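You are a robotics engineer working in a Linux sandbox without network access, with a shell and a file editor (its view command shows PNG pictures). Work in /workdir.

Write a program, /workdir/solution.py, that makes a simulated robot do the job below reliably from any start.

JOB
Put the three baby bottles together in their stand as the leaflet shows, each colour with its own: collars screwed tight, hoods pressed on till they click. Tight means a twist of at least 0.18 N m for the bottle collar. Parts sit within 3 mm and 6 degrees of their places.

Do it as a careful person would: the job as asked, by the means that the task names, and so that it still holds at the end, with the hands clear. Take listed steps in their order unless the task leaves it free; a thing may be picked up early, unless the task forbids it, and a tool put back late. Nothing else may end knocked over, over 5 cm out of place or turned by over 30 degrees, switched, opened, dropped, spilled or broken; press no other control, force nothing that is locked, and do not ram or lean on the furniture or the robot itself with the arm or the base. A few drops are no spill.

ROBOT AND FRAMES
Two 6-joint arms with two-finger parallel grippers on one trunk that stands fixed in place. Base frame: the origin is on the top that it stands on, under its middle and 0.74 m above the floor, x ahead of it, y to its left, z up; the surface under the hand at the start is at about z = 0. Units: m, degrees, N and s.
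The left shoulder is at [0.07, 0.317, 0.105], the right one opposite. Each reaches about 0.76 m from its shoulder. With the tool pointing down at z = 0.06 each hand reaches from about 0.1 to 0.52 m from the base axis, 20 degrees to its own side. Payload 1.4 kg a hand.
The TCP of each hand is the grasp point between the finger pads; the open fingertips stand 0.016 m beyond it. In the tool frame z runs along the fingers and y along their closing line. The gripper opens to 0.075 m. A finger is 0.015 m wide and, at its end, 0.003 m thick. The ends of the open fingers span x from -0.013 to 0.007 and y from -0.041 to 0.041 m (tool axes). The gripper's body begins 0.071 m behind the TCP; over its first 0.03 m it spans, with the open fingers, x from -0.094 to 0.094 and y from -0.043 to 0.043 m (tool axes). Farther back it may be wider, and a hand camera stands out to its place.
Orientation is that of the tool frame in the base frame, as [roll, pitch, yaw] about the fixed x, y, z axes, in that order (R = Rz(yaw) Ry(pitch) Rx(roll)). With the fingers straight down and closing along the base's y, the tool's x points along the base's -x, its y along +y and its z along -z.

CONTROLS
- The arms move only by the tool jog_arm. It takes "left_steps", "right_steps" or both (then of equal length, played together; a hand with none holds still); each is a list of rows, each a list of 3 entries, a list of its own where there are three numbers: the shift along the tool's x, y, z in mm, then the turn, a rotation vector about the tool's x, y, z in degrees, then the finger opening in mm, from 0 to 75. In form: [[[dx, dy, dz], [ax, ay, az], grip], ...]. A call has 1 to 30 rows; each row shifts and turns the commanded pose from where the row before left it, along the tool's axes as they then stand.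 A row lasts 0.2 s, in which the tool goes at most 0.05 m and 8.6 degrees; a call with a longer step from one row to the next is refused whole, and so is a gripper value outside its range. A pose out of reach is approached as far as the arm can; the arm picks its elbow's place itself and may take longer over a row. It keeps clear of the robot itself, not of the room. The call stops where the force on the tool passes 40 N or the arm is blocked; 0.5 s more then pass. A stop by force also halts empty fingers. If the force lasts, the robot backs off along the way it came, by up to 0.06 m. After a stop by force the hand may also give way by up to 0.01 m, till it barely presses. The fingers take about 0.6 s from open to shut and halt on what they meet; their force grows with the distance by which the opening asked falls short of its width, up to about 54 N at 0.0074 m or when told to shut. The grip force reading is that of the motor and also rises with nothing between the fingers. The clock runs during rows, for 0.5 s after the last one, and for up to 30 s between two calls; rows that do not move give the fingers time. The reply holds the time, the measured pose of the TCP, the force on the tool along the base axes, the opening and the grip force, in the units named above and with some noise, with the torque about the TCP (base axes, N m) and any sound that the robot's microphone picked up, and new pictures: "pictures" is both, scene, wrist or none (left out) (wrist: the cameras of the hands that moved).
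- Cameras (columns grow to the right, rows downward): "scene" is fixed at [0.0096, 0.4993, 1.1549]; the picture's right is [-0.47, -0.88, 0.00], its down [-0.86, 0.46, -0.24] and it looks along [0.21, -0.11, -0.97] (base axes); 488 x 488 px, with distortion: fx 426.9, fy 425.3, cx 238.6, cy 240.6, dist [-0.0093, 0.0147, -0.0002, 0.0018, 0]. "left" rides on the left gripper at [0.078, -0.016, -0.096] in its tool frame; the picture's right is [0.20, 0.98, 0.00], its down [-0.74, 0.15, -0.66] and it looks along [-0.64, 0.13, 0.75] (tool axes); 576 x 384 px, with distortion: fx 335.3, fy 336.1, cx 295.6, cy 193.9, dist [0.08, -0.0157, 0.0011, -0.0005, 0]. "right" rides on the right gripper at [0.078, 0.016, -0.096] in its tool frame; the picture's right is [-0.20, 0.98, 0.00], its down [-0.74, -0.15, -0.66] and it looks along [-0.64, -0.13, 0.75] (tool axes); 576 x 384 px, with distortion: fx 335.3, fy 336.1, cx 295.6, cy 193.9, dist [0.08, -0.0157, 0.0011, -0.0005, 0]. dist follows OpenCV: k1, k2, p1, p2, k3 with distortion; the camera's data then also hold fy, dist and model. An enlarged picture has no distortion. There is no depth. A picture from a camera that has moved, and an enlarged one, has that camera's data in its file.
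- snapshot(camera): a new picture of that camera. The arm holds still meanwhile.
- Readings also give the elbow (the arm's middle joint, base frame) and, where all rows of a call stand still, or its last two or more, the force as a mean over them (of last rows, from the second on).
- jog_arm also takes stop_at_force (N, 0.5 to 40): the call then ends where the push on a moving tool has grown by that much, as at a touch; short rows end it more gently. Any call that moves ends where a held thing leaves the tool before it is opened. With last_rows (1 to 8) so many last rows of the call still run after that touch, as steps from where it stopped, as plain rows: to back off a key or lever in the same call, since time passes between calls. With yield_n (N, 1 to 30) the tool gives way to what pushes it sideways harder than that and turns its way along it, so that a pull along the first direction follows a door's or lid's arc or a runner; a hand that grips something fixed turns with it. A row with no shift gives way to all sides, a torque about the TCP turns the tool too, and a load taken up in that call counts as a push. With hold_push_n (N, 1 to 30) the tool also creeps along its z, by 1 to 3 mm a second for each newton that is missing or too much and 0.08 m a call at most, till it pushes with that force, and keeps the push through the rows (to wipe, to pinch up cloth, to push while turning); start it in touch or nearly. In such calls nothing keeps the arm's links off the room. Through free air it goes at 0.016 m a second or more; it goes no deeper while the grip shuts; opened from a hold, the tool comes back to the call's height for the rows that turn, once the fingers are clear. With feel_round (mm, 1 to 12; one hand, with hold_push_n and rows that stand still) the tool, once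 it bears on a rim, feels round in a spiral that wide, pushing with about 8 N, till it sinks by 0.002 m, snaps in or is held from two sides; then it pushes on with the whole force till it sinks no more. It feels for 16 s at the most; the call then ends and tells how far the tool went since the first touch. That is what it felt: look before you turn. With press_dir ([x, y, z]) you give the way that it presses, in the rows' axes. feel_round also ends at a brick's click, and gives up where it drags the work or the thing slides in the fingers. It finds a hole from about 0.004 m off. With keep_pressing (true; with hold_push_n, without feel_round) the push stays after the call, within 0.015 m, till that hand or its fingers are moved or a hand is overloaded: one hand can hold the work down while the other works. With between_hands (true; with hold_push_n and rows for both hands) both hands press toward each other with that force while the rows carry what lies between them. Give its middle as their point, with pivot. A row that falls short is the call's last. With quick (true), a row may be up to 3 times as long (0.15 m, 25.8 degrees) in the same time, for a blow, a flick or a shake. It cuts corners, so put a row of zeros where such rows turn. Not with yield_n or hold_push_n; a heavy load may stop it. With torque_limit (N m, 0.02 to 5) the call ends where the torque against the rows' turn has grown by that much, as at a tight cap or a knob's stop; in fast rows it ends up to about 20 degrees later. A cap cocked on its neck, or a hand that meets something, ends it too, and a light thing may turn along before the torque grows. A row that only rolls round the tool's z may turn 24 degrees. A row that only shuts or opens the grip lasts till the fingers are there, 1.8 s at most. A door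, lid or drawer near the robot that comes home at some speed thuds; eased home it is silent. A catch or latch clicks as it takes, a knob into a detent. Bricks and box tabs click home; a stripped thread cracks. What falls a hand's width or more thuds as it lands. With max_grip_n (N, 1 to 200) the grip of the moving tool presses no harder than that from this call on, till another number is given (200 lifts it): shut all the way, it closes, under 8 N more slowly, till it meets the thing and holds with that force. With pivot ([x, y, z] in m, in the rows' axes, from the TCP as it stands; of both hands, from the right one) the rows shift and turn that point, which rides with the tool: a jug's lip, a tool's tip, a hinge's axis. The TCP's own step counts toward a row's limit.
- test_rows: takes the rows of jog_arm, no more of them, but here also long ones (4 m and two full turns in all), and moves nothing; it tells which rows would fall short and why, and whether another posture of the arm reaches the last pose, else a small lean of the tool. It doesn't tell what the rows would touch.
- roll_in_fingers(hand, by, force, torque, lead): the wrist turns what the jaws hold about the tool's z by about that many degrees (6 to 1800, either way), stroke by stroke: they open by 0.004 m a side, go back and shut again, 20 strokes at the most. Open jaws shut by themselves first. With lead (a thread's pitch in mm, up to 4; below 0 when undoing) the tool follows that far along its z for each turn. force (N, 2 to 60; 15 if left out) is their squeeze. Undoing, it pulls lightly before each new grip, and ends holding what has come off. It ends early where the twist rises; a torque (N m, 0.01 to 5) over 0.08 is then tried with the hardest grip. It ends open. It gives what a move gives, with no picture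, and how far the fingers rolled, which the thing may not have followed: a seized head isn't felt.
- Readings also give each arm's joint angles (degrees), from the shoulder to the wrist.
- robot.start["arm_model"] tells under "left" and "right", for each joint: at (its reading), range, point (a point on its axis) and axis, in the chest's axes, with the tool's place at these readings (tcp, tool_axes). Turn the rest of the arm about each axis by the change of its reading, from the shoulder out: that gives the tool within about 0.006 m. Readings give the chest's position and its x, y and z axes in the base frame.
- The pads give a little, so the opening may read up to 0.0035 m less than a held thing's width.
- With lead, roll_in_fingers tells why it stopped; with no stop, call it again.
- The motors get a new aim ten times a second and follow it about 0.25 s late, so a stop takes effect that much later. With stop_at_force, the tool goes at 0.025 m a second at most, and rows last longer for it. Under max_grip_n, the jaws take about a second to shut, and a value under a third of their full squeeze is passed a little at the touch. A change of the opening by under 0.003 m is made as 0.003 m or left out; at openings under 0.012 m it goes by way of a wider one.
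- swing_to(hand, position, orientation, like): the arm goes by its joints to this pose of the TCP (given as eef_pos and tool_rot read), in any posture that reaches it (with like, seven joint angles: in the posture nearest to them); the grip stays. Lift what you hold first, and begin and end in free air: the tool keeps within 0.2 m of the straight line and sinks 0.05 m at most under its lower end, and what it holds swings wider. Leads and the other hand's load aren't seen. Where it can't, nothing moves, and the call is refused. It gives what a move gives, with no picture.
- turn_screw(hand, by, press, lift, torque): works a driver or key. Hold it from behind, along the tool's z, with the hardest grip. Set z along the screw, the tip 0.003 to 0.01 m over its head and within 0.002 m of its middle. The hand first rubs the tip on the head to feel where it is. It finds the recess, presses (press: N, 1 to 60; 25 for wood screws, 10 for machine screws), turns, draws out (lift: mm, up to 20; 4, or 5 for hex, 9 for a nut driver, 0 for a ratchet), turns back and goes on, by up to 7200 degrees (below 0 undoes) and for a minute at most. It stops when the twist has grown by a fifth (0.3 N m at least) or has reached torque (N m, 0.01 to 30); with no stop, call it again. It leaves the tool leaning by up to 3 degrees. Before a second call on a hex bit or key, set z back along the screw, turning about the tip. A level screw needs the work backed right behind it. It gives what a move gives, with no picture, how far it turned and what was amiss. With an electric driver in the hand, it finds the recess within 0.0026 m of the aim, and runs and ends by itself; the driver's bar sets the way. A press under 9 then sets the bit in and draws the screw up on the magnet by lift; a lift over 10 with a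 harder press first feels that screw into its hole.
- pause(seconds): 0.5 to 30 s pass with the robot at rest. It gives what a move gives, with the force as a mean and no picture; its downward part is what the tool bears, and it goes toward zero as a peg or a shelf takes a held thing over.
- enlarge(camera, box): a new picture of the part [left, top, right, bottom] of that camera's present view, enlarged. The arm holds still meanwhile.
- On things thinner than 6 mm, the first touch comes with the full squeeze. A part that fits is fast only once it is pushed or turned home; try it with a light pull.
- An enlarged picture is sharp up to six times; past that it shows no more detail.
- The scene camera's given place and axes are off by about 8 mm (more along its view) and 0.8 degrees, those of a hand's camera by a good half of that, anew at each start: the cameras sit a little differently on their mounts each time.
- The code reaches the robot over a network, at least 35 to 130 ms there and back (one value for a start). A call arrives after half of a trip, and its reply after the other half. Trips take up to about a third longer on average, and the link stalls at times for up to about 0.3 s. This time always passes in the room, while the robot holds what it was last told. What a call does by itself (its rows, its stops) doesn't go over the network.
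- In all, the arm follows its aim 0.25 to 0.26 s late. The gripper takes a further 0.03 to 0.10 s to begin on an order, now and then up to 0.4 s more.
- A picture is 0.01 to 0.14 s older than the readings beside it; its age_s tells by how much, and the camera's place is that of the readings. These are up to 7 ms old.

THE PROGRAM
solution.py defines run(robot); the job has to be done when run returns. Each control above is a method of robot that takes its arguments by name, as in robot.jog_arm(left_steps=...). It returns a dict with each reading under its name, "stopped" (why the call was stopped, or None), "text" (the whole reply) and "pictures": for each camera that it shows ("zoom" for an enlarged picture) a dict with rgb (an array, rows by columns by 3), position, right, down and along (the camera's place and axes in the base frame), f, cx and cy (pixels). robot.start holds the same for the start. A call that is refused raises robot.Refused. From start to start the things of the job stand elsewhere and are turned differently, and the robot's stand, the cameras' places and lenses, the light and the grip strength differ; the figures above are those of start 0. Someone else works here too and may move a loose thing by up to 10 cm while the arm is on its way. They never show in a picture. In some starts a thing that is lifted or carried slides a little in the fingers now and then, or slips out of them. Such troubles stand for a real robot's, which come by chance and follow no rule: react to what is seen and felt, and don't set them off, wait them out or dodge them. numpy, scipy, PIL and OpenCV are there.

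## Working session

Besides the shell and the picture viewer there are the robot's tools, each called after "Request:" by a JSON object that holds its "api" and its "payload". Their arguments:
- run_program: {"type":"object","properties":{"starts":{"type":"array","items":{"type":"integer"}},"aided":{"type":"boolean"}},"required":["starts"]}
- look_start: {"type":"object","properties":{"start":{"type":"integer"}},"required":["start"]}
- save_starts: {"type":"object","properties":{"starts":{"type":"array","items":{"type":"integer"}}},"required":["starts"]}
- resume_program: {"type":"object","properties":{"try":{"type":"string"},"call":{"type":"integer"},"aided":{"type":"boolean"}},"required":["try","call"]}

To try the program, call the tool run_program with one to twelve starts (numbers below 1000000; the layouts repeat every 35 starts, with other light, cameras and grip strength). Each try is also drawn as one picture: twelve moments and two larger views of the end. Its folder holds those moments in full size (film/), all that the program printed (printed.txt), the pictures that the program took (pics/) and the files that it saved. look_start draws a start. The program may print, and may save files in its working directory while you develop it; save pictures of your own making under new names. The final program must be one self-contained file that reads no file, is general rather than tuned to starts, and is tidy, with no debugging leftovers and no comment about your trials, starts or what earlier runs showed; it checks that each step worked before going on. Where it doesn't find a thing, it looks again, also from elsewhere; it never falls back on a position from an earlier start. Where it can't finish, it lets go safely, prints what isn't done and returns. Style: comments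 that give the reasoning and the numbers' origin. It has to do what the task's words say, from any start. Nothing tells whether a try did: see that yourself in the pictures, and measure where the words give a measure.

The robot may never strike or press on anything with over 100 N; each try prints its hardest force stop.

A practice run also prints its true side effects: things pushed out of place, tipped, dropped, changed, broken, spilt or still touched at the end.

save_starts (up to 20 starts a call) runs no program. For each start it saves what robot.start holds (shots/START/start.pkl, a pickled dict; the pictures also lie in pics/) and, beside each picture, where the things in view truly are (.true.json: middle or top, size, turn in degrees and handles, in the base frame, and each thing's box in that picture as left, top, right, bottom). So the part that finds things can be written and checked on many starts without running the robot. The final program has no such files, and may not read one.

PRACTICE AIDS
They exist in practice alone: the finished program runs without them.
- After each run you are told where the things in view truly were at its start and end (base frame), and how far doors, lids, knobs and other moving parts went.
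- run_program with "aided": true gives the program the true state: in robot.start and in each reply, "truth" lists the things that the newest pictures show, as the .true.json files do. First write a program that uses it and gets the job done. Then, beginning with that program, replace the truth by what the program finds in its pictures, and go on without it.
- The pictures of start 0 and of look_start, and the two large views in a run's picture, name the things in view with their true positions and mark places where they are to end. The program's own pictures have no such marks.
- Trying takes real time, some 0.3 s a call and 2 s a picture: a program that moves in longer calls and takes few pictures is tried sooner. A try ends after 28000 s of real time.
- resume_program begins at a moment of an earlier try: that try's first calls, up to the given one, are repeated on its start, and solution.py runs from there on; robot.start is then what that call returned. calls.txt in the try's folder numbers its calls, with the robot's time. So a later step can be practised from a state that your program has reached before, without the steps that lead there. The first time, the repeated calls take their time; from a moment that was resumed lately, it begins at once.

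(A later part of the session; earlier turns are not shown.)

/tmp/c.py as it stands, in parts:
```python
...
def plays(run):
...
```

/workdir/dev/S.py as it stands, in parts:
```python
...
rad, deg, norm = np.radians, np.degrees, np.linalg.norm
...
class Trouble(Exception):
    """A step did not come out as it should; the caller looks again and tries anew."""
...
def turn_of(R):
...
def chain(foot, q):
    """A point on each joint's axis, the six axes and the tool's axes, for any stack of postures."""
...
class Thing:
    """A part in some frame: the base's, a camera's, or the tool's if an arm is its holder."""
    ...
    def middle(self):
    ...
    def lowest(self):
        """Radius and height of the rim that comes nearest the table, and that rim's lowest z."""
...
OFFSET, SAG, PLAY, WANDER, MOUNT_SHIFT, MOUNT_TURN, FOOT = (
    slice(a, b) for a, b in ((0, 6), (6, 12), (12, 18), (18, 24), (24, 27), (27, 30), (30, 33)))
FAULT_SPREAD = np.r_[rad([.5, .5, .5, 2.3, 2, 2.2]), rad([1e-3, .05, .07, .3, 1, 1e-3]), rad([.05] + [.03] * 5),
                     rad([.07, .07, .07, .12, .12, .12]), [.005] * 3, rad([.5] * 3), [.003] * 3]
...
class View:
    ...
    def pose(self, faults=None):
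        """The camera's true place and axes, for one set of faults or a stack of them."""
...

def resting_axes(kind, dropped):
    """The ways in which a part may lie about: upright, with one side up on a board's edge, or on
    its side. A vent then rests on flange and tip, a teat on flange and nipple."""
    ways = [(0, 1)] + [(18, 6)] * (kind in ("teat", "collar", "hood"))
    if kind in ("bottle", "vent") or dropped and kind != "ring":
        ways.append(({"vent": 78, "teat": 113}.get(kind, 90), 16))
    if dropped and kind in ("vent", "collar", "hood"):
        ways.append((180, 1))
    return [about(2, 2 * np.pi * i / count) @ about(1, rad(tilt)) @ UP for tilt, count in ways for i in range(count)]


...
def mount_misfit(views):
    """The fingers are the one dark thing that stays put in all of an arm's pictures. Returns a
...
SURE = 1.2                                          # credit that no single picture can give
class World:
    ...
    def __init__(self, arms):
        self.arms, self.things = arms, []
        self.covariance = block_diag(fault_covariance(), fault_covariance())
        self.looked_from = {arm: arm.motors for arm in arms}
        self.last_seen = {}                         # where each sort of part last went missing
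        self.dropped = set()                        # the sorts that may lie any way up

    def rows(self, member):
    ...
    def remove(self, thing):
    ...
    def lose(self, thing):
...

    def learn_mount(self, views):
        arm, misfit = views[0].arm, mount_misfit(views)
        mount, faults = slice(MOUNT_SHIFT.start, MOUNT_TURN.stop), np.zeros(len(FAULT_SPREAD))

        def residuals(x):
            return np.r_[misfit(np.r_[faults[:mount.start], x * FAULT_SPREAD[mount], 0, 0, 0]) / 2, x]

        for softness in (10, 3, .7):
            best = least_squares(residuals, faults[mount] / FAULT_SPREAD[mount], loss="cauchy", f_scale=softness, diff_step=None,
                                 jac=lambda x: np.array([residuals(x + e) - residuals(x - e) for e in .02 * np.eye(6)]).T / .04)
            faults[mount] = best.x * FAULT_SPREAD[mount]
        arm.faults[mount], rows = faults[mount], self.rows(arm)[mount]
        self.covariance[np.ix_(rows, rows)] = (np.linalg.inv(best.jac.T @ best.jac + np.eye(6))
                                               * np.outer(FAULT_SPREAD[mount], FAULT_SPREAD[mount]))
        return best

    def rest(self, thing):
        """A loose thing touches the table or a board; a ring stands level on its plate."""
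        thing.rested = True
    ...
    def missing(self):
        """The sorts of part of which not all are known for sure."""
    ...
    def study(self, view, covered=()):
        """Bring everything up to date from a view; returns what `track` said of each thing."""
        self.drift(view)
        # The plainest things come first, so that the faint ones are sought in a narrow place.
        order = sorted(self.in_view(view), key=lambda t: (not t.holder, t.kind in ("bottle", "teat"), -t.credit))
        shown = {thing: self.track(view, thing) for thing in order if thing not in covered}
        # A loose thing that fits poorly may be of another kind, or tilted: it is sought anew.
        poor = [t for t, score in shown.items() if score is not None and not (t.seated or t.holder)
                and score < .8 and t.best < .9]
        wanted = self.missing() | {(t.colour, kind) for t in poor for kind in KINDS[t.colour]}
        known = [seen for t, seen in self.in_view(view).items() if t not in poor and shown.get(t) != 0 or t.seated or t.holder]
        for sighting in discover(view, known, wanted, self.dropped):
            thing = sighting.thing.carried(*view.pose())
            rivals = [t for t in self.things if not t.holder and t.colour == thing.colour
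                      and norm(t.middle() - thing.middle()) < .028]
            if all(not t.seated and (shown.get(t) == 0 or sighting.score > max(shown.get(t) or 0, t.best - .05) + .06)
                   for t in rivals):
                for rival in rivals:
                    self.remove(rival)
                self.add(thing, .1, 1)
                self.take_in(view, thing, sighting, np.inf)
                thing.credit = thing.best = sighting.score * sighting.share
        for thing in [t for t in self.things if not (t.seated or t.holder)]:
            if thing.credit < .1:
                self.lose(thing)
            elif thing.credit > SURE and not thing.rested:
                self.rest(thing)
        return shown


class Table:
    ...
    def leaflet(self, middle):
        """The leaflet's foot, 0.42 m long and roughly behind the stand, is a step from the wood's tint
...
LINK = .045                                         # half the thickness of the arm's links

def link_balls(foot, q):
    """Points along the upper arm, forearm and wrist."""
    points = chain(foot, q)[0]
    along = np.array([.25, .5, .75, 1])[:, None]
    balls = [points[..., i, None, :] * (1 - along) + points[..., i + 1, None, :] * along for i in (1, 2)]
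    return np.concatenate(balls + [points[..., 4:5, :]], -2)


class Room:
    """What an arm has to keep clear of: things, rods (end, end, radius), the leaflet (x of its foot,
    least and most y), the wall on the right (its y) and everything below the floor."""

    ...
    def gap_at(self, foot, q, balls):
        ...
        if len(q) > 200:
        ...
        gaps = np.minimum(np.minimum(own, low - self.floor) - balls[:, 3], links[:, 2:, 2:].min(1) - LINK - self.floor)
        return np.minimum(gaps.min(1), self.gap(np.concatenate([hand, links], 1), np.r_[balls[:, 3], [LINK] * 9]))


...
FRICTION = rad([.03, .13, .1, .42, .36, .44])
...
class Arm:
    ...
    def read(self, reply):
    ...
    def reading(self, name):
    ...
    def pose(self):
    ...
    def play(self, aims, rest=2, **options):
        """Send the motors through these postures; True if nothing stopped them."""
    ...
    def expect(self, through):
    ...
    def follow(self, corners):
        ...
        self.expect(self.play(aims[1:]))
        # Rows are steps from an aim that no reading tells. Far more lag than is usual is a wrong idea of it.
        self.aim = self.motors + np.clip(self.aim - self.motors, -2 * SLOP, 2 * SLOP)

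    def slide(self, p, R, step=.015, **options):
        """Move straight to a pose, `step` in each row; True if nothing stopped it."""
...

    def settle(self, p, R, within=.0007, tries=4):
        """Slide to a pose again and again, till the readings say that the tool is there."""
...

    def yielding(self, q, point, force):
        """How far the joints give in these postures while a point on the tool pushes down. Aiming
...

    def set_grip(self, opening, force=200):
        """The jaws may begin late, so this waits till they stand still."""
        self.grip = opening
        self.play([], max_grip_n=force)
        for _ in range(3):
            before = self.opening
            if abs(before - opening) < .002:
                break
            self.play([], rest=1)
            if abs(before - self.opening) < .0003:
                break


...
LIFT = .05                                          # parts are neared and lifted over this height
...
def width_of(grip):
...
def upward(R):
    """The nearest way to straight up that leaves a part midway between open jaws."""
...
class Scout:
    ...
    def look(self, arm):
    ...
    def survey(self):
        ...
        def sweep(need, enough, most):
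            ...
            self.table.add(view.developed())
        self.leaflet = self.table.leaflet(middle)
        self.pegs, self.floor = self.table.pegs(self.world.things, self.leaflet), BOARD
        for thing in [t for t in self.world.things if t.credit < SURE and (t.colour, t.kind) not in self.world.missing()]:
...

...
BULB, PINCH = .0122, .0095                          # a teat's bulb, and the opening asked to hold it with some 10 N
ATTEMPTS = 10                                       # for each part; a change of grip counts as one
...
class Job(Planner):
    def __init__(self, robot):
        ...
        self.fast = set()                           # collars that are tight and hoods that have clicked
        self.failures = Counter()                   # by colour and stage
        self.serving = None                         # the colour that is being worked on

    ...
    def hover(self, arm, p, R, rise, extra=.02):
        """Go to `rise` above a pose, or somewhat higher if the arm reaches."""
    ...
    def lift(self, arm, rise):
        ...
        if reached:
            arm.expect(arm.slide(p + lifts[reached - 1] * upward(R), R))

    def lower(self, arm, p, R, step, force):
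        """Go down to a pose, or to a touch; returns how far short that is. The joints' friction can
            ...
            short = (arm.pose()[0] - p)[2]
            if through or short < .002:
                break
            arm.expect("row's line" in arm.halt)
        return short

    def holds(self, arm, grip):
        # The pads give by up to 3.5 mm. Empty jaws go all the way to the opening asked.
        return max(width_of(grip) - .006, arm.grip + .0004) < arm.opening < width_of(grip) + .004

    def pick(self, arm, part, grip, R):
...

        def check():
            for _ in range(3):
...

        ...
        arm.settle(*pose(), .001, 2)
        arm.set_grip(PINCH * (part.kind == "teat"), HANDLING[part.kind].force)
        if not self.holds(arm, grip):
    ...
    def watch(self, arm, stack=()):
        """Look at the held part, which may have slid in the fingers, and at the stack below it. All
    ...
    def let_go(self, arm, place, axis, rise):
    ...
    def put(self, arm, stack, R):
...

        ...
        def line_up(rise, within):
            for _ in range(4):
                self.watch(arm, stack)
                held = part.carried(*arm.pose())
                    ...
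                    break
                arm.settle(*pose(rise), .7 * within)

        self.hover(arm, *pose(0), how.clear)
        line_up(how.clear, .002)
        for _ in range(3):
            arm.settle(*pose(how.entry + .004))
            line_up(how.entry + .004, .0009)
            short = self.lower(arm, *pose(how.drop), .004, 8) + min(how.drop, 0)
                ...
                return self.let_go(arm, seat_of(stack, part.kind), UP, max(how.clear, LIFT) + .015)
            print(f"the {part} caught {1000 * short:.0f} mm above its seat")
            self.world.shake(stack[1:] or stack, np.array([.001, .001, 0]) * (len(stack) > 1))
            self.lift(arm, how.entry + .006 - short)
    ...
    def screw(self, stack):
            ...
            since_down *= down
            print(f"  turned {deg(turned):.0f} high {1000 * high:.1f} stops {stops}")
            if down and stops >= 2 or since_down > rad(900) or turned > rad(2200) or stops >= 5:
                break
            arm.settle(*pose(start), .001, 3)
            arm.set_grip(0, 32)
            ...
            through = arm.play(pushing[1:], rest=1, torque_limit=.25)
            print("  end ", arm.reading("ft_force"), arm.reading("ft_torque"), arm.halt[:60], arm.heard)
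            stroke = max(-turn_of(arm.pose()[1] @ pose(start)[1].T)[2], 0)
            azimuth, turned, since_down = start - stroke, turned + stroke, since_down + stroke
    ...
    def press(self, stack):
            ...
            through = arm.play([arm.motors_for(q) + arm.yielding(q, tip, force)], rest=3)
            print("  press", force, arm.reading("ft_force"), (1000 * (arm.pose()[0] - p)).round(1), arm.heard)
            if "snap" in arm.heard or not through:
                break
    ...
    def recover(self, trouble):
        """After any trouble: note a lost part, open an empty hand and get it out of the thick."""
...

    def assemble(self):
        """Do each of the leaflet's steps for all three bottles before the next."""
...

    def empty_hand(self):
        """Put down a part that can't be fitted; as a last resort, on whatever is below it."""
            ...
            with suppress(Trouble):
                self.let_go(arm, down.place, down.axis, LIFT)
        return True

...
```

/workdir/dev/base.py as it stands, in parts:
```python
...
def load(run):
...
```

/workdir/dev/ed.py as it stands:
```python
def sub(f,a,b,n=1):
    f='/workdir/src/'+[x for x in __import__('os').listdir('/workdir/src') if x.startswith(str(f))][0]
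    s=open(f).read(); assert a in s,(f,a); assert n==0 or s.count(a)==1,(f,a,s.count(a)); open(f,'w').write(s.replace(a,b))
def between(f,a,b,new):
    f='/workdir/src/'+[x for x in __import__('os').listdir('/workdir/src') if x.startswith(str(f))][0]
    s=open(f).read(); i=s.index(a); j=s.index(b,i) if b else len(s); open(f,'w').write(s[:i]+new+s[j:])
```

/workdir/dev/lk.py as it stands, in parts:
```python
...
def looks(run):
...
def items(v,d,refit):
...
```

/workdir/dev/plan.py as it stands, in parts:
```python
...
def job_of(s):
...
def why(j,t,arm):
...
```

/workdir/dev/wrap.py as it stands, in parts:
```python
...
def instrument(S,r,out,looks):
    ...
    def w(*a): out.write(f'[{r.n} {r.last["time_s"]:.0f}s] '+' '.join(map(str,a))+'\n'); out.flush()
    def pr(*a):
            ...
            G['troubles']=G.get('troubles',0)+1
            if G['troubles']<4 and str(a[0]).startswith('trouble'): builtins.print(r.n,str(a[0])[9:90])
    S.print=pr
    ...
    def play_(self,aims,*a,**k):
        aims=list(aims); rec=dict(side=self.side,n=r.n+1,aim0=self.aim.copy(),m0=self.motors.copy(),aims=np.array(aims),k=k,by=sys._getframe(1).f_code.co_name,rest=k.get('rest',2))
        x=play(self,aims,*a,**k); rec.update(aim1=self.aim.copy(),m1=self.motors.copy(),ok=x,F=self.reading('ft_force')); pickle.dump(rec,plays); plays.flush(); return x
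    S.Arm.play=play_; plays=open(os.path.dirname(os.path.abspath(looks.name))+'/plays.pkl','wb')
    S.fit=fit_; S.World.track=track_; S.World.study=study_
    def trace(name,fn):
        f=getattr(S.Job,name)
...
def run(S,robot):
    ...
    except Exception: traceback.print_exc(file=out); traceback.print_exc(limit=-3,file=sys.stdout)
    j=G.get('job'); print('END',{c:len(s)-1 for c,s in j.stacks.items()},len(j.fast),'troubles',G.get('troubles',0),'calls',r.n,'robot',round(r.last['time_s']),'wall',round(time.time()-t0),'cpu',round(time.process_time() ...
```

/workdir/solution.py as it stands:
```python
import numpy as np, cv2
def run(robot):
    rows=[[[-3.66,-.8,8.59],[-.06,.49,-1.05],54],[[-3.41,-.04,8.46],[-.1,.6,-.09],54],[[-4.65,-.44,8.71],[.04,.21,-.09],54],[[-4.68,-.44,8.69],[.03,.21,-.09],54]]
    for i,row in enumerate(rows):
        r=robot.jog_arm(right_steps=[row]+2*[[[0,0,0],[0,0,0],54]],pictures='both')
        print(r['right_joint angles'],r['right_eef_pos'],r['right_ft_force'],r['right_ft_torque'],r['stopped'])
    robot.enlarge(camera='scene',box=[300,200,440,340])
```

View /workdir/v/a.png

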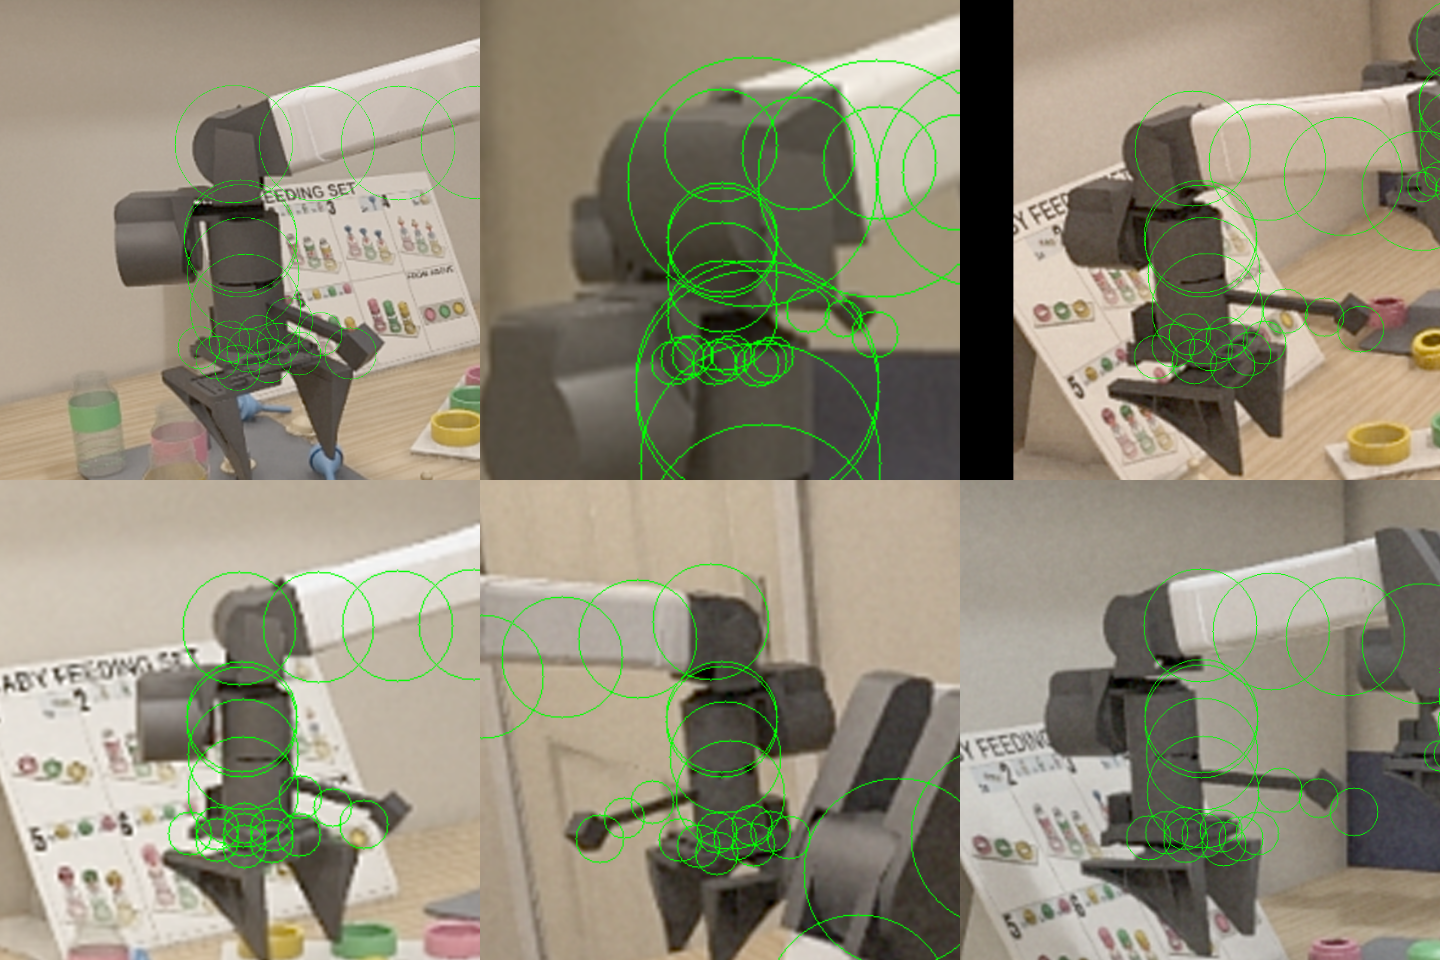

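```bash
cd /workdir; cat > /tmp/j.py <<'E'
import sys; sys.path.insert(0,'/workdir/dev')
from lk import *
import glob
np.set_printoptions(precision=3,suppress=True)
for run in sorted(glob.glob('runs/02[02]*')):
    T=pickle.load(open(run+'/table.pkl','rb')); print(run,np.array(T['leaflet']))
    K=looks(run); seen={}
    for n in sorted(K):
        for x,h,seated,cr in K[n]['things']:
            t=Thing(*x)
            if not h and not seated and cr>SURE and (t.middle()[0]>T['leaflet'][0]-.03 and T['leaflet'][1]<t.middle()[1]<T['leaflet'][2] or abs(t.lowest()[2]-.004)>.012 and t.lowest()[2]<.04 or t.middle()[0]>.63):
                seen.setdefault((str(t),tuple(t.middle().round(1)[:2])),[]).append((n,t.middle(),t.lowest()[2],cr))
    for k,v in seen.items(): print('  ',k[0],len(v),*v[0],'|',*v[-1])
E
python3 /tmp/j.py | cut -c1-220
```

```text
Traceback (most recent call last):
  File "/tmp/j.py", line 6, in <module>
    T=pickle.load(open(run+'/table.pkl','rb')); print(run,np.array(T['leaflet']))
                  ~~~~^^^^^^^^^^^^^^^^^^^^^^^
FileNotFoundError: [Errno 2] No such file or directory: 'runs/020_start1/table.pkl'
```

```bash
cd /workdir; sed -i 's/02\[02\]/022/' /tmp/j.py; python3 /tmp/j.py | cut -c1-220
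```

```text
runs/022_start1 [ 0.559 -0.453 -0.009]
runs/022_start12 [0.556 0.096 0.54 ]
   green bottle 19 72 [0.631 0.71  0.02 ] -0.005599288504074342 2.277717643809522 | 111 [0.63 0.71 0.02] -0.005954263600830709 2.28
runs/022_start2 [ 0.514 -0.078  0.366]
   beige teat 216 37 [0.547 0.171 0.03 ] 0.013554023901787084 1.2710957650512449 | 835 [0.54  0.169 0.031] 0.014293750152250933 2.28
runs/022_start5 [ 0.559 -0.456 -0.012]
```

```bash
cd /workdir; cat > /tmp/e.py <<'E'
import sys; sys.path.insert(0,'/workdir/dev')
from ed import *
# wrist motor
between(40,'def link_balls','class Room','''def link_balls(foot, q):
    """Points along the upper arm and the forearm, the wrist, and the motor that stands 9 cm out from it."""
    points, axes, _ = chain(foot, q)
    along = np.array([.25, .5, .75, 1])[:, None]
    balls = [points[..., i, None, :] * (1 - along) + points[..., i + 1, None, :] * along for i in (1, 2)]
    return np.concatenate(balls + [points[..., 4:5, :] - [[0], [.06]] * axes[..., 4:5, :]], -2)


''')
sub(40,'[LINK] * 9','[LINK] * links.shape[1]')
# aim
between(45,'        # Rows are steps from an aim that','    def slide','''        self.rebase()

    def rebase(self):
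        """Rows are steps from an aim that no reading tells, and a stop blurs it. In free air it leads
        the motors by about their friction, so the idea of it is drawn that way."""
        self.aim = self.aim - .6 * (self.aim - self.motors - FRICTION * self.drag)

''')
between(45,'    def settle','    def yielding','''    def settle(self, p, R, within=.0009, tries=4):
        """Slide to a pose again and again, till the readings say that the tool is there. Every move
        lands some 0.4 mm off at random, so the height, which matters least, is judged mildly."""
        for _ in range(tries):
            now, R_now = self.pose()
            if norm((now - p) * [1, 1, .4]) < within and norm(turn_of(R_now.T @ R)) < 20 * within:
                break
            self.expect(self.slide(p, R, .012, rest=1))

''')
between(45,'    def set_grip',None,'''    def set_grip(self, opening, force=200):
        """The jaws may begin late and overshoot on rubber, so this waits till they stand still."""
        self.grip = opening
        self.play([], max_grip_n=force)
        for _ in range(3):
            before = self.opening
            if opening > .02 and abs(before - opening) < .002:
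                break
            self.play([], rest=1)
            if abs(before - self.opening) < .0005:
                break
''')
sub(60,'''            arm.expect(arm.slide(p + lifts[reached - 1] * upward(R), R))
''','''            arm.expect(arm.slide(p + lifts[reached - 1] * upward(R), R))
            arm.rebase()
''')
sub(60,'''            if through or short < .002:
                break
            arm.expect("row's line" in arm.halt)''','''            if short < (.004 if through else .002):
                break
            arm.expect(through or "row's line" in arm.halt)''')
sub(60,'''        # The pads give by up to 3.5 mm. Empty jaws go all the way to the opening asked.
        return max(width_of(grip) - .006, arm.grip + .0004) < arm.opening < width_of(grip) + .004''','''        # The pads give by up to 3.5 mm. Empty jaws go to the opening asked and rest there with no force.
        return -.006 < arm.opening - width_of(grip) < .004 and arm.reading("gripper_force") > 2''')
between(60,'        def check():','        arm.set_grip(PINCH','''        def check(may_be_dark):
            for _ in range(3):
                before = part.middle()
                if self.look(arm).get(part) == 0 and not may_be_dark or part not in self.world.things:
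                    arm.goal = None
                    raise Trouble(f"the {part} is no longer where it was")
                if norm(part.middle() - before) < .005:
                    break

        self.hover(arm, *pose(), LIFT)
        check(False)
        p, R = pose()
        arm.settle(p + (LIFT - .01) * upward(R), R, .002, 2)
        if self.lower(arm, p, R, .012, 12) > .005:
            raise Trouble(f"the hand met something on its way to the {part}")
        check(True)                                 # it now lies in the hand's shadow
        arm.settle(*pose(), .0012, 2)
''')
sub(60,'''            for _ in range(4):
                self.watch(arm, stack)''','''            for _ in range(4):
                self.watch(arm, stack)''')
sub(60,'arm.settle(*pose(rise), .7 * within)','arm.settle(*pose(rise), .8 * within, 3)')
sub(60,'''        line_up(how.clear, .002)
''','''        line_up(how.clear, .0025)
''')
sub(60,'''            arm.settle(*pose(how.entry + .004))
            line_up(how.entry + .004, .0009)''','''            arm.settle(*pose(how.entry + .004), .0015, 2)
            line_up(how.entry + .004, .001 if part.kind in ("collar", "hood", "teat") else .0014)''')
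sub(60,'''            print(f"the {part} caught {1000 * short:.0f} mm above its seat")
''','')
sub(60,'''            print(f"  turned {deg(turned):.0f} high {1000 * high:.1f} stops {stops}")
''','')
sub(60,'''            print("  end ", arm.reading("ft_force"), arm.reading("ft_torque"), arm.halt[:60], arm.heard)
''','')
sub(60,'''            print("  press", force, arm.reading("ft_force"), (1000 * (arm.pose()[0] - p)).round(1), arm.heard)
''','')
sub(60,'arm.settle(*pose(start), .001, 3)','arm.settle(*pose(start), .0012, 2)')
between(60,'    def assemble','    def empty_hand','''    def open_steps(self):
        """The stage, the attempts so far and the colour of each stack that can still be worked on."""
        steps = []
        for colour, stack in self.stacks.items():
            top = stack[-1]
            if top.credit < 0 and top.kind not in ("ring", "collar") and top not in self.fast:
                stack.pop()                         # missed in several pictures: it is checked anew
                top.seated, top.credit = False, 1.9 * SURE
            stage = self.stage(stack)
            if stage < 6 and self.attempts[colour, stage] < ATTEMPTS:
                steps.append((stage, self.attempts[colour, stage], colour))
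        return steps

    def assemble(self):
        """Do each of the leaflet's steps for all three bottles before the next."""
        while True:
            steps = self.open_steps()
            if self.busy and self.busy.load:        # the part in the hand comes first
                steps = [step for step in steps if step[2] == self.serving]
                if not steps:
                    self.empty_hand()
                    continue
            if not steps:
                return
            stage, _, self.serving = min(steps)
            try:
                {4.5: self.screw, 5.5: self.press}.get(stage, self.add_part)(self.stacks[self.serving])
            except Trouble as trouble:
                self.recover(trouble)
            self.attempts[self.serving, stage] += 1
            for arm in self.arms:
                arm.goal = None

''')
sub(60,'''                self.let_go(arm, down.place, down.axis, LIFT)
        return True''','''                self.let_go(arm, down.place, down.axis, LIFT)''')
sub(60,'self.failures','self.attempts',0); sub(60,'failures','attempts',0)
# leaflet
sub(30,'''        self.dropped = set() ''','''        self.leaflet = 1, 0, 0                      # x of its foot, least and most y; once they are known
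        self.dropped = set() ''')
sub(30,'''        for thing in [t for t in self.things if not (t.seated or t.holder)]:
            if thing.credit < .1:
                self.lose(thing)
            elif thing.credit > SURE and not thing.rested:
                self.rest(thing)
        return shown
''','''        self.weed()
        return shown

    def weed(self):
        """Forget what was missed too often, and the leaflet's drawings: those seem to lie in or behind it."""
        foot, y_low, y_high = self.leaflet
        for thing in [t for t in self.things if not (t.seated or t.holder)]:
            x, y, z = thing.middle()
            if x > foot + .17 or x - z * np.tan(rad(30)) > foot + .004 and y_low + .015 < y < y_high - .015:
                self.remove(thing)
            elif thing.credit < .1:
                self.lose(thing)
            elif thing.credit > SURE and not thing.rested:
                self.rest(thing)
''')
sub(50,'''        self.leaflet = self.table.leaflet(middle)
''','''        self.leaflet = self.world.leaflet = self.table.leaflet(middle)
        self.world.weed()
        sweep(need, lambda: not self.world.missing(), 15)
''')
between(30,'    def learn_mount','    def rest','''    def learn_mount(self, views):
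        """Where the fingers show tells how the camera sits on the hand."""
        arm, misfit, mount = views[0].arm, mount_misfit(views), slice(MOUNT_SHIFT.start, MOUNT_TURN.stop)
        spread, x = FAULT_SPREAD[mount], np.zeros(6)

        def residuals(x):
            return np.r_[misfit(np.r_[np.zeros(mount.start), x * spread, 0, 0, 0]) / 2, x]

        def rates(x):
            return np.array([residuals(x + e) - residuals(x - e) for e in .02 * np.eye(6)]).T / .04

        for softness in (10, 3, .7):
            best = least_squares(residuals, x, rates, loss="cauchy", f_scale=softness)
            x = best.x
        arm.faults[mount], rows = x * spread, self.rows(arm)[mount]
        self.covariance[np.ix_(rows, rows)] = np.linalg.inv(best.jac.T @ best.jac + np.eye(6)) * np.outer(spread, spread)

''')
E
python3 /tmp/e.py && python3 dev/mk.py && time python3 dev/plan.py | cut -c1-260
```

```text
2 vent[0.12 0.45] az82 leaf0.23 [ 0.43 65.  ]
3 vent[0.55 0.6 ] az128 leaf0.29 [  0.35 -90.  ] vent[0.43 0.8 ] az123 leaf0.49 [   0.57 -100.  ]
12 bottle[0.6  0.71] az-174 leaf0.41 [  0.57 -50.  ]
21 vent[0.33 0.72] az144 leaf0.51 [ 0.12 60.  ]
23 vent[0.47 0.61] az-142 leaf0.45 [  0.5 -50. ]
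32 bottle[0.63 0.7 ] az0 leaf0.44 [  0.29 135.  ]
real	0m22.617s
user	0m22.324s
sys	0m0.137s
```

```bash
cd /workdir; cat > /tmp/k.py <<'E'
import sys; sys.path.insert(0,'/workdir/dev')
from plan import *
np.set_printoptions(linewidth=200,suppress=True,precision=2)
j=job_of(21); t=[t for t in j.world.things if t.kind=='vent' and norm(t.middle()[:2]-[.33,.72])<.03][0]
print([(str(o),o.middle(),o.axis) for o in j.world.things if norm(o.middle()-t.middle())<.2]); why(j,t,j.arms[0])
E
python3 /tmp/k.py
```

```text
[('green bottle', array([0.36, 0.65, 0.08]), array([0., 0., 1.])), ('pink bottle', array([0.45, 0.7 , 0.08]), array([0., 0., 1.])), ('yellow bottle', array([0.18, 0.67, 0.08]), array([0., 0., 1.])), ('yellow vent', array([0.33, 0.72, 0.02]), array([-0.81,  0.59,  0.09])), ('yellow teat', array([0.28, 0.58, 0.02]), array([0., 0., 1.]))]
left 0.075 score lean leeway gaps dig level q [  0.  -55.    7.1  14.9   0.1   3.6   0.2  65.4  51.   55.   71.3  31.3 104.2]
left 0.075 score lean leeway gaps dig level q [  0.   75.   13.5   9.3   0.1   5.4  -0.2  67.8  51.3  56.3  65.3  12.1 -75.2]
left 0.075 score lean leeway gaps dig level q [  0.   60.    4.6  15.3   0.1   5.2  -0.2  72.1  60.3  44.8  74.2  26.7 -69. ]
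left 0.036 score lean leeway gaps dig level q [  0.  -40.    3.4   1.9   0.1   2.5   0.2  65.7  55.3  52.   75.5  45.7 107.9]
left 0.036 score lean leeway gaps dig level q [  0.  -45.    7.7   4.    0.1   2.5   0.2  64.2  52.3  55.9  71.3  40.9 104.5]
left 0.036 score lean leeway gaps dig level q [  0.   65.   14.8  10.8   0.1   4.3  -0.2  66.4  52.8  57.6  64.7  21.7 -75.9]
```

Request:
{"api": "look_start", "payload": {"start": 21}}

```text
time_s: 0.0
left_eef_pos: [0.3998, 0.2964, 0.1375]
left_tool_rot: [-179.5, 0.5, -179.5]
left_ft_force: [-1.0, 0.3, -0.7]
left_ft_torque: [0.0, -0.01, -0.02]
left_opening: 0.0749
left_gripper_force: 0.1
left_joint angles: [0.3, 25.1, 0.0, 71.0, 83.5, 89.5, 0.7]
left_elbow: [0.1919, 0.299, 0.344]
right_eef_pos: [0.3974, -0.2973, 0.1296]
right_tool_rot: [179.7, -0.6, 179.6]
right_ft_force: [0.4, -0.9, 0.1]
right_ft_torque: [-0.01, -0.01, 0.01]
right_opening: 0.0749
right_gripper_force: 0.1
right_joint angles: [0.2, 25.3, 0.0, 72.6, 82.7, 89.7, 0.6]
right_elbow: [0.1929, -0.299, 0.3437]
chest position: [0.0001, -0.0, 0.105]
chest axes: [[1.0, 0.0, 0.0], [0.0, 1.0, 0.0], [0.0, 0.0, 1.0]]
pictures: runs/025_start21/pics/000_scene.png, runs/025_start21/pics/000_right.png, runs/025_start21/pics/000_left.png
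```

```bash
cd /workdir; python3 - <<'E'
s=open('dev/wrap.py').read()
s=s.replace("pickle.dump(rec,plays); plays.flush(); return x","""pickle.dump(rec,plays); plays.flush()
        if 'torque_limit' in k: w('  turn F',rec['F'],'T',self.reading('ft_torque'),'STOP'*('torque' in self.halt) or self.halt[:60],self.heard[-40:])
        if rec['by']=='press' and k.get('rest')==3: w('  press F',rec['F'],self.halt[:60],self.heard[-40:])
        return x""")
s=s.replace("""j=G.get('job'); print('END',{c:len(s)-1 for c,s in j.stacks.items()},len(j.fast),""","""import resource; j=G.get('job'); print('END',j and [j.stage(s) for s in j.stacks.values()],'MB',resource.getrusage(0).ru_maxrss//1024,""")
s=s.replace("G['troubles']<4","G['troubles']<3")
open('dev/wrap.py','w').write(s)
E
python3 dev/mk.py dev; free -m; df -h /workdir | tail -1; du -sh runs
```

```text
               total        used        free      shared  buff/cache   available
Mem:            3984         358        3455          13         401        3626
Swap:              0           0           0
/dev/vda        252G  3.6G   78G   5% /
2.0G	runs
```

Request:
{"api": "run_program", "payload": {"starts": [2,3,21,32,13,23], "aided": true}}

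```text
start 2: the program ran to its end; ended at 1344 s after 793 calls; force stops 0; side effects: none; picture: runs/026_start2/film.png
truly, at the start (base frame, m): bottle stand middle [0.374, 0.225, 0.016], turned -72.0 degrees; baby bottle middle [0.31, 0.734, 0.026], turned 2.0 degrees; bottle vent middle [0.114, 0.434, 0.012], turned 172.0 degrees; bottle teat middle [0.187, 0.473, 0.027], turned -59.0 degrees; baby bottle middle [0.565, 0.492, 0.026], turned 93.0 degrees; bottle vent middle [0.397, 0.605, 0.02], turned -7.0 degrees; bottle teat middle [0.369, 0.449, 0.027], turned 28.0 degrees; baby bottle middle [0.076, 0.549, 0.026], turned -82.0 degrees; bottle vent middle [0.291, 0.452, 0.02], turned 163.0 degrees; bottle teat middle [0.461, 0.417, 0.027], turned -118.0 degrees; bottle collar middle [0.462, -0.045, 0.022], turned -46.0 degrees; teat hood middle [0.322, -0.051, 0.032], turned -173.0 degrees; teat hood middle [0.329, 0.018, 0.032], turned 86.0 degrees; bottle collar middle [0.312, -0.23, 0.019], turned -67.0 degrees; teat hood middle [0.179, -0.166, 0.032], turned 163.0 degrees; drying board middle [0.325, -0.095, 0.004], turned -90.0 degrees
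truly, at the end (base frame, m): bottle stand middle [0.374, 0.225, 0.016], turned -72.0 degrees; baby bottle middle [0.347, 0.308, 0.064], turned -86.0 degrees; bottle vent middle [0.347, 0.309, 0.09], turned -5.0 degrees; baby bottle middle [0.374, 0.225, 0.064], turned 156.0 degrees; baby bottle middle [0.401, 0.141, 0.064], turned 100.0 degrees; bottle collar middle [0.347, 0.308, 0.12], turned -114.0 degrees; teat hood middle [0.347, 0.308, 0.15], turned -118.0 degrees; bottle collar middle [0.374, 0.225, 0.12], turned 173.0 degrees; teat hood middle [0.374, 0.225, 0.15], turned 130.0 degrees; bottle collar middle [0.401, 0.141, 0.12], turned -54.0 degrees; teat hood middle [0.401, 0.141, 0.15], turned -169.0 degrees; drying board middle [0.325, 0.535, 0.022], turned -90.0 degrees
123 no free way for the left arm
END [6.0, 6.0, 6.0] MB 235 troubles 1 calls 793 robot 1344 wall 2040 cpu 78

start 3: the program ran to its end; ended at 1299 s after 767 calls; force stops 0; side effects: none; picture: runs/026_start3/film.png
truly, at the start (base frame, m): bottle stand middle [0.36, 0.314, 0.016], turned -13.0 degrees; baby bottle middle [0.412, 0.64, 0.063], turned 19.0 degrees; bottle vent middle [0.222, 0.485, 0.016], turned -101.0 degrees; bottle teat middle [0.205, 0.667, 0.023], turned 18.0 degrees; baby bottle middle [0.486, 0.648, 0.063], turned -92.0 degrees; bottle vent middle [0.559, 0.589, 0.017], turned -142.0 degrees; bottle teat middle [0.329, 0.718, 0.024], turned 109.0 degrees; baby bottle middle [0.074, 0.458, 0.055], turned 178.0 degrees; bottle vent middle [0.445, 0.783, 0.012], turned -147.0 degrees; bottle teat middle [0.452, 0.504, 0.027], turned -115.0 degrees; bottle collar middle [0.524, 0.059, 0.022], turned 92.0 degrees; teat hood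 middle [0.344, -0.173, 0.029], turned 89.0 degrees; bottle collar middle [0.224, 0.062, 0.021], turned 26.0 degrees; teat hood middle [0.41, -0.169, 0.03], turned 1.0 degrees; bottle collar middle [0.419, 0.04, 0.022], turned -160.0 degrees; teat hood middle [0.239, -0.18, 0.028], turned 41.0 degrees
truly, at the end (base frame, m): bottle stand middle [0.36, 0.314, 0.016], turned -13.0 degrees; baby bottle middle [0.274, 0.333, 0.064], turned -41.0 degrees; baby bottle middle [0.36, 0.314, 0.064], turned -156.0 degrees; baby bottle middle [0.446, 0.294, 0.064], turned 62.0 degrees; bottle collar middle [0.274, 0.333, 0.12], turned 16.0 degrees; teat hood middle [0.274, 0.333, 0.15], turned 177.0 degrees; bottle collar middle [0.36, 0.314, 0.12], turned 6.0 degrees; teat hood middle [0.36, 0.314, 0.15], turned 31.0 degrees; bottle collar middle [0.446, 0.294, 0.12], turned 124.0 degrees; teat hood middle [0.446, 0.294, 0.15], turned 127.0 degrees; drying board middle [0.379, 0.587, 0.022], turned -92.0 degrees
354 the left arm was stopped in row 5 (left hand): the held thing left the tool; the 
698 no free way for the left arm
END [6.0, 6.0, 6.0] MB 237 troubles 2 calls 767 robot 1299 wall 1911 cpu 74

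start 21: the program ran to its end; ended at 1250 s after 732 calls; force stops 0; side effects: none; picture: runs/026_start21/film.png
truly, at the start (base frame, m): bottle stand middle [0.328, 0.212, 0.016], turned 166.0 degrees; baby bottle middle [0.364, 0.651, 0.063], turned 75.0 degrees; bottle vent middle [0.131, 0.619, 0.012], turned 69.0 degrees; bottle teat middle [0.12, 0.458, 0.019], turned 168.0 degrees; baby bottle middle [0.448, 0.697, 0.063], turned -167.0 degrees; bottle vent middle [0.312, 0.476, 0.017], turned -180.0 degrees; bottle teat middle [0.388, 0.451, 0.019], turned -127.0 degrees; baby bottle middle [0.177, 0.669, 0.063], turned 76.0 degrees; bottle vent middle [0.345, 0.711, 0.016], turned -126.0 degrees; bottle teat middle [0.284, 0.58, 0.027], turned -142.0 degrees; bottle collar middle [0.473, 0.032, 0.02], turned 85.0 degrees; teat hood middle [0.28, -0.176, 0.03], turned -144.0 degrees; bottle collar middle [0.162, 0.031, 0.022], turned -167.0 degrees; teat hood middle [0.427, -0.122, 0.032], turned 127.0 degrees; bottle collar middle [0.316, 0.042, 0.022], turned 143.0 degrees; teat hood middle [0.148, -0.124, 0.029], turned 24.0 degrees
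truly, at the end (base frame, m): bottle stand middle [0.329, 0.212, 0.016], turned 166.0 degrees; baby bottle middle [0.415, 0.191, 0.064], turned 6.0 degrees; baby bottle middle [0.33, 0.212, 0.064], turned 92.0 degrees; baby bottle middle [0.244, 0.233, 0.064], turned -28.0 degrees; bottle collar middle [0.415, 0.191, 0.12], turned -34.0 degrees; teat hood middle [0.415, 0.191, 0.15], turned -67.0 degrees; bottle collar middle [0.33, 0.212, 0.12], turned 129.0 degrees; teat hood middle [0.33, 0.212, 0.15], turned 159.0 degrees; bottle collar middle [0.244, 0.233, 0.12], turned 56.0 degrees; teat hood middle [0.244, 0.233, 0.15], turned 157.0 degrees; drying board middle [0.336, 0.59, 0.022], turned -89.0 degrees
639 the grip on the pink hood failed at 0 mm
END [6.0, 6.0, 6.0] MB 238 troubles 1 calls 732 robot 1250 wall 1897 cpu 72

start 32: the program ran to its end; ended at 1357 s after 800 calls; force stops 0; side effects: none; picture: runs/026_start32/film.png
truly, at the start (base frame, m): bottle stand middle [0.406, 0.252, 0.016], turned 50.0 degrees; baby bottle middle [0.341, 0.601, 0.063], turned -114.0 degrees; bottle vent middle [0.228, 0.591, 0.016], turned -78.0 degrees; bottle teat middle [0.103, 0.585, 0.019], turned 147.0 degrees; baby bottle middle [0.615, 0.696, 0.026], turned 90.0 degrees; bottle vent middle [0.484, 0.494, 0.02], turned -66.0 degrees; bottle teat middle [0.341, 0.508, 0.027], turned 77.0 degrees; baby bottle middle [0.269, 0.38, 0.026], turned -7.0 degrees; bottle vent middle [0.513, 0.583, 0.02], turned -154.0 degrees; bottle teat middle [0.444, 0.67, 0.027], turned 109.0 degrees; bottle collar middle [0.467, -0.022, 0.022], turned 170.0 degrees; teat hood middle [0.473, -0.176, 0.028], turned 38.0 degrees; bottle collar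 middle [0.159, -0.048, 0.014], turned 65.0 degrees; teat hood middle [0.368, -0.16, 0.032], turned 19.0 degrees; teat hood middle [0.269, -0.166, 0.032], turned -164.0 degrees; drying board middle [0.375, 0.585, 0.022], turned -90.0 degrees
truly, at the end (base frame, m): bottle stand middle [0.407, 0.252, 0.016], turned 50.0 degrees; baby bottle middle [0.351, 0.185, 0.064], turned 158.0 degrees; baby bottle middle [0.407, 0.253, 0.064], turned 45.0 degrees; baby bottle middle [0.465, 0.32, 0.064], turned 71.0 degrees; bottle collar middle [0.351, 0.185, 0.12], turned 23.0 degrees; teat hood middle [0.351, 0.185, 0.15], turned 97.0 degrees; bottle collar middle [0.407, 0.253, 0.12], turned -126.0 degrees; teat hood middle [0.407, 0.253, 0.15], turned 55.0 degrees; bottle collar middle [0.465, 0.32, 0.12], turned 39.0 degrees; teat hood middle [0.465, 0.32, 0.15], turned -78.0 degrees; drying board middle [0.375, 0.585, 0.022], turned -90.0 degrees
113 the grip on the green bottle failed at 0 mm
END [6.0, 6.0, 6.0] MB 231 troubles 1 calls 800 robot 1357 wall 2058 cpu 70

start 13: the program ran to its end; ended at 1679 s after 901 calls; force stops 0; side effects: none; picture: runs/026_start13/film.png
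truly, at the start (base frame, m): bottle stand middle [0.262, 0.272, 0.016], turned 158.0 degrees; baby bottle middle [0.279, 0.787, 0.026], turned 178.0 degrees; bottle vent middle [0.096, 0.506, 0.017], turned 108.0 degrees; bottle teat middle [0.008, 0.533, 0.019], turned -7.0 degrees; baby bottle middle [0.417, 0.588, 0.063], turned -80.0 degrees; bottle teat middle [0.339, 0.524, 0.027], turned -27.0 degrees; baby bottle middle [0.156, 0.69, 0.063], turned -60.0 degrees; bottle collar middle [0.379, 0.067, 0.019], turned 9.0 degrees; teat hood middle [0.363, -0.143, 0.032], turned 111.0 degrees; bottle collar middle [0.157, 0.063, 0.022], turned 4.0 degrees; teat hood middle [0.373, -0.011, 0.032], turned 168.0 degrees; bottle collar middle [0.283, 0.03, 0.022], turned 83.0 degrees; teat hood middle [0.102, -0.104, 0.032], turned 49.0 degrees; leaflet middle [0.557, 0.262, 0.133], turned -92.0 degrees; drying board middle [0.258, -0.046, 0.004], turned -98.0 degrees; drying board middle [0.275, 0.592, 0.022], turned -92.0 degrees
truly, at the end (base frame, m): bottle stand middle [0.262, 0.272, 0.016], turned 158.0 degrees; baby bottle middle [0.344, 0.24, 0.064], turned -167.0 degrees; bottle vent middle [0.344, 0.24, 0.091], turned 106.0 degrees; bottle teat middle [0.008, 0.533, 0.019], turned -7.0 degrees; baby bottle middle [0.263, 0.273, 0.064], turned 160.0 degrees; bottle vent middle [0.181, 0.306, 0.091], turned -167.0 degrees; baby bottle middle [0.181, 0.306, 0.064], turned -105.0 degrees; bottle teat middle [0.369, 0.362, 0.011], turned -37.0 degrees; bottle collar middle [0.379, 0.067, 0.019], turned 9.0 degrees; bottle collar middle [0.263, 0.273, 0.12], turned -69.0 degrees; teat hood middle [0.263, 0.273, 0.15], turned -140.0 degrees; bottle collar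 middle [0.283, 0.03, 0.022], turned 83.0 degrees; teat hood middle [0.102, -0.104, 0.032], turned 49.0 degrees; drying board middle [0.275, 0.592, 0.022], turned -92.0 degrees
210 no free way for the left arm
211 no free way for the left arm
END [6.0, 3.0, 3.0] MB 273 troubles 10 calls 901 robot 1679 wall 1849 cpu 155

start 23: the program ran to its end; ended at 1307 s after 772 calls; force stops 0; side effects: none; picture: runs/026_start23/film.png
truly, at the start (base frame, m): bottle stand middle [0.375, 0.157, 0.016], turned 94.0 degrees; baby bottle middle [0.366, 0.688, 0.026], turned -177.0 degrees; bottle vent middle [0.211, 0.423, 0.016], turned -133.0 degrees; bottle teat middle [0.228, 0.375, 0.027], turned -179.0 degrees; baby bottle middle [0.363, 0.518, 0.063], turned -77.0 degrees; bottle vent middle [0.49, 0.622, 0.017], turned -52.0 degrees; bottle teat middle [0.433, 0.368, 0.027], turned 59.0 degrees; baby bottle middle [0.139, 0.5, 0.026], turned 98.0 degrees; bottle vent middle [0.493, 0.478, 0.02], turned -139.0 degrees; bottle teat middle [0.518, 0.353, 0.023], turned 169.0 degrees; bottle collar middle [0.49, -0.027, 0.02], turned -180.0 degrees; teat hood middle [0.508, -0.266, 0.028], turned -95.0 degrees; bottle collar middle [0.231, -0.128, 0.022], turned -172.0 degrees; teat hood middle [0.426, -0.164, 0.032], turned -15.0 degrees; bottle collar middle [0.349, -0.067, 0.022], turned 12.0 degrees; teat hood middle [0.204, -0.224, 0.032], turned 150.0 degrees
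truly, at the end (base frame, m): bottle stand middle [0.375, 0.157, 0.016], turned 95.0 degrees; baby bottle middle [0.383, 0.07, 0.064], turned 173.0 degrees; baby bottle middle [0.375, 0.157, 0.064], turned -157.0 degrees; baby bottle middle [0.368, 0.245, 0.064], turned 155.0 degrees; bottle collar middle [0.383, 0.07, 0.12], turned 46.0 degrees; teat hood middle [0.383, 0.07, 0.15], turned -20.0 degrees; bottle collar middle [0.375, 0.157, 0.12], turned 140.0 degrees; teat hood middle [0.375, 0.157, 0.15], turned 13.0 degrees; bottle collar middle [0.368, 0.245, 0.12], turned -97.0 degrees; teat hood middle [0.368, 0.245, 0.15], turned -152.0 degrees; drying board middle [0.375, 0.485, 0.022], turned -90.0 degrees; drip dish middle [0.095, 0.865, 0.023], turned -90.0 degrees; wooden knob middle [0.008, 0.865, 0.028], turned -90.0 degrees
140 the green bottle does not sit in its place
671 no grip on the pink hood
END [6.0, 6.0, 6.0] MB 235 troubles 4 calls 772 robot 1307 wall 1951 cpu 85
```

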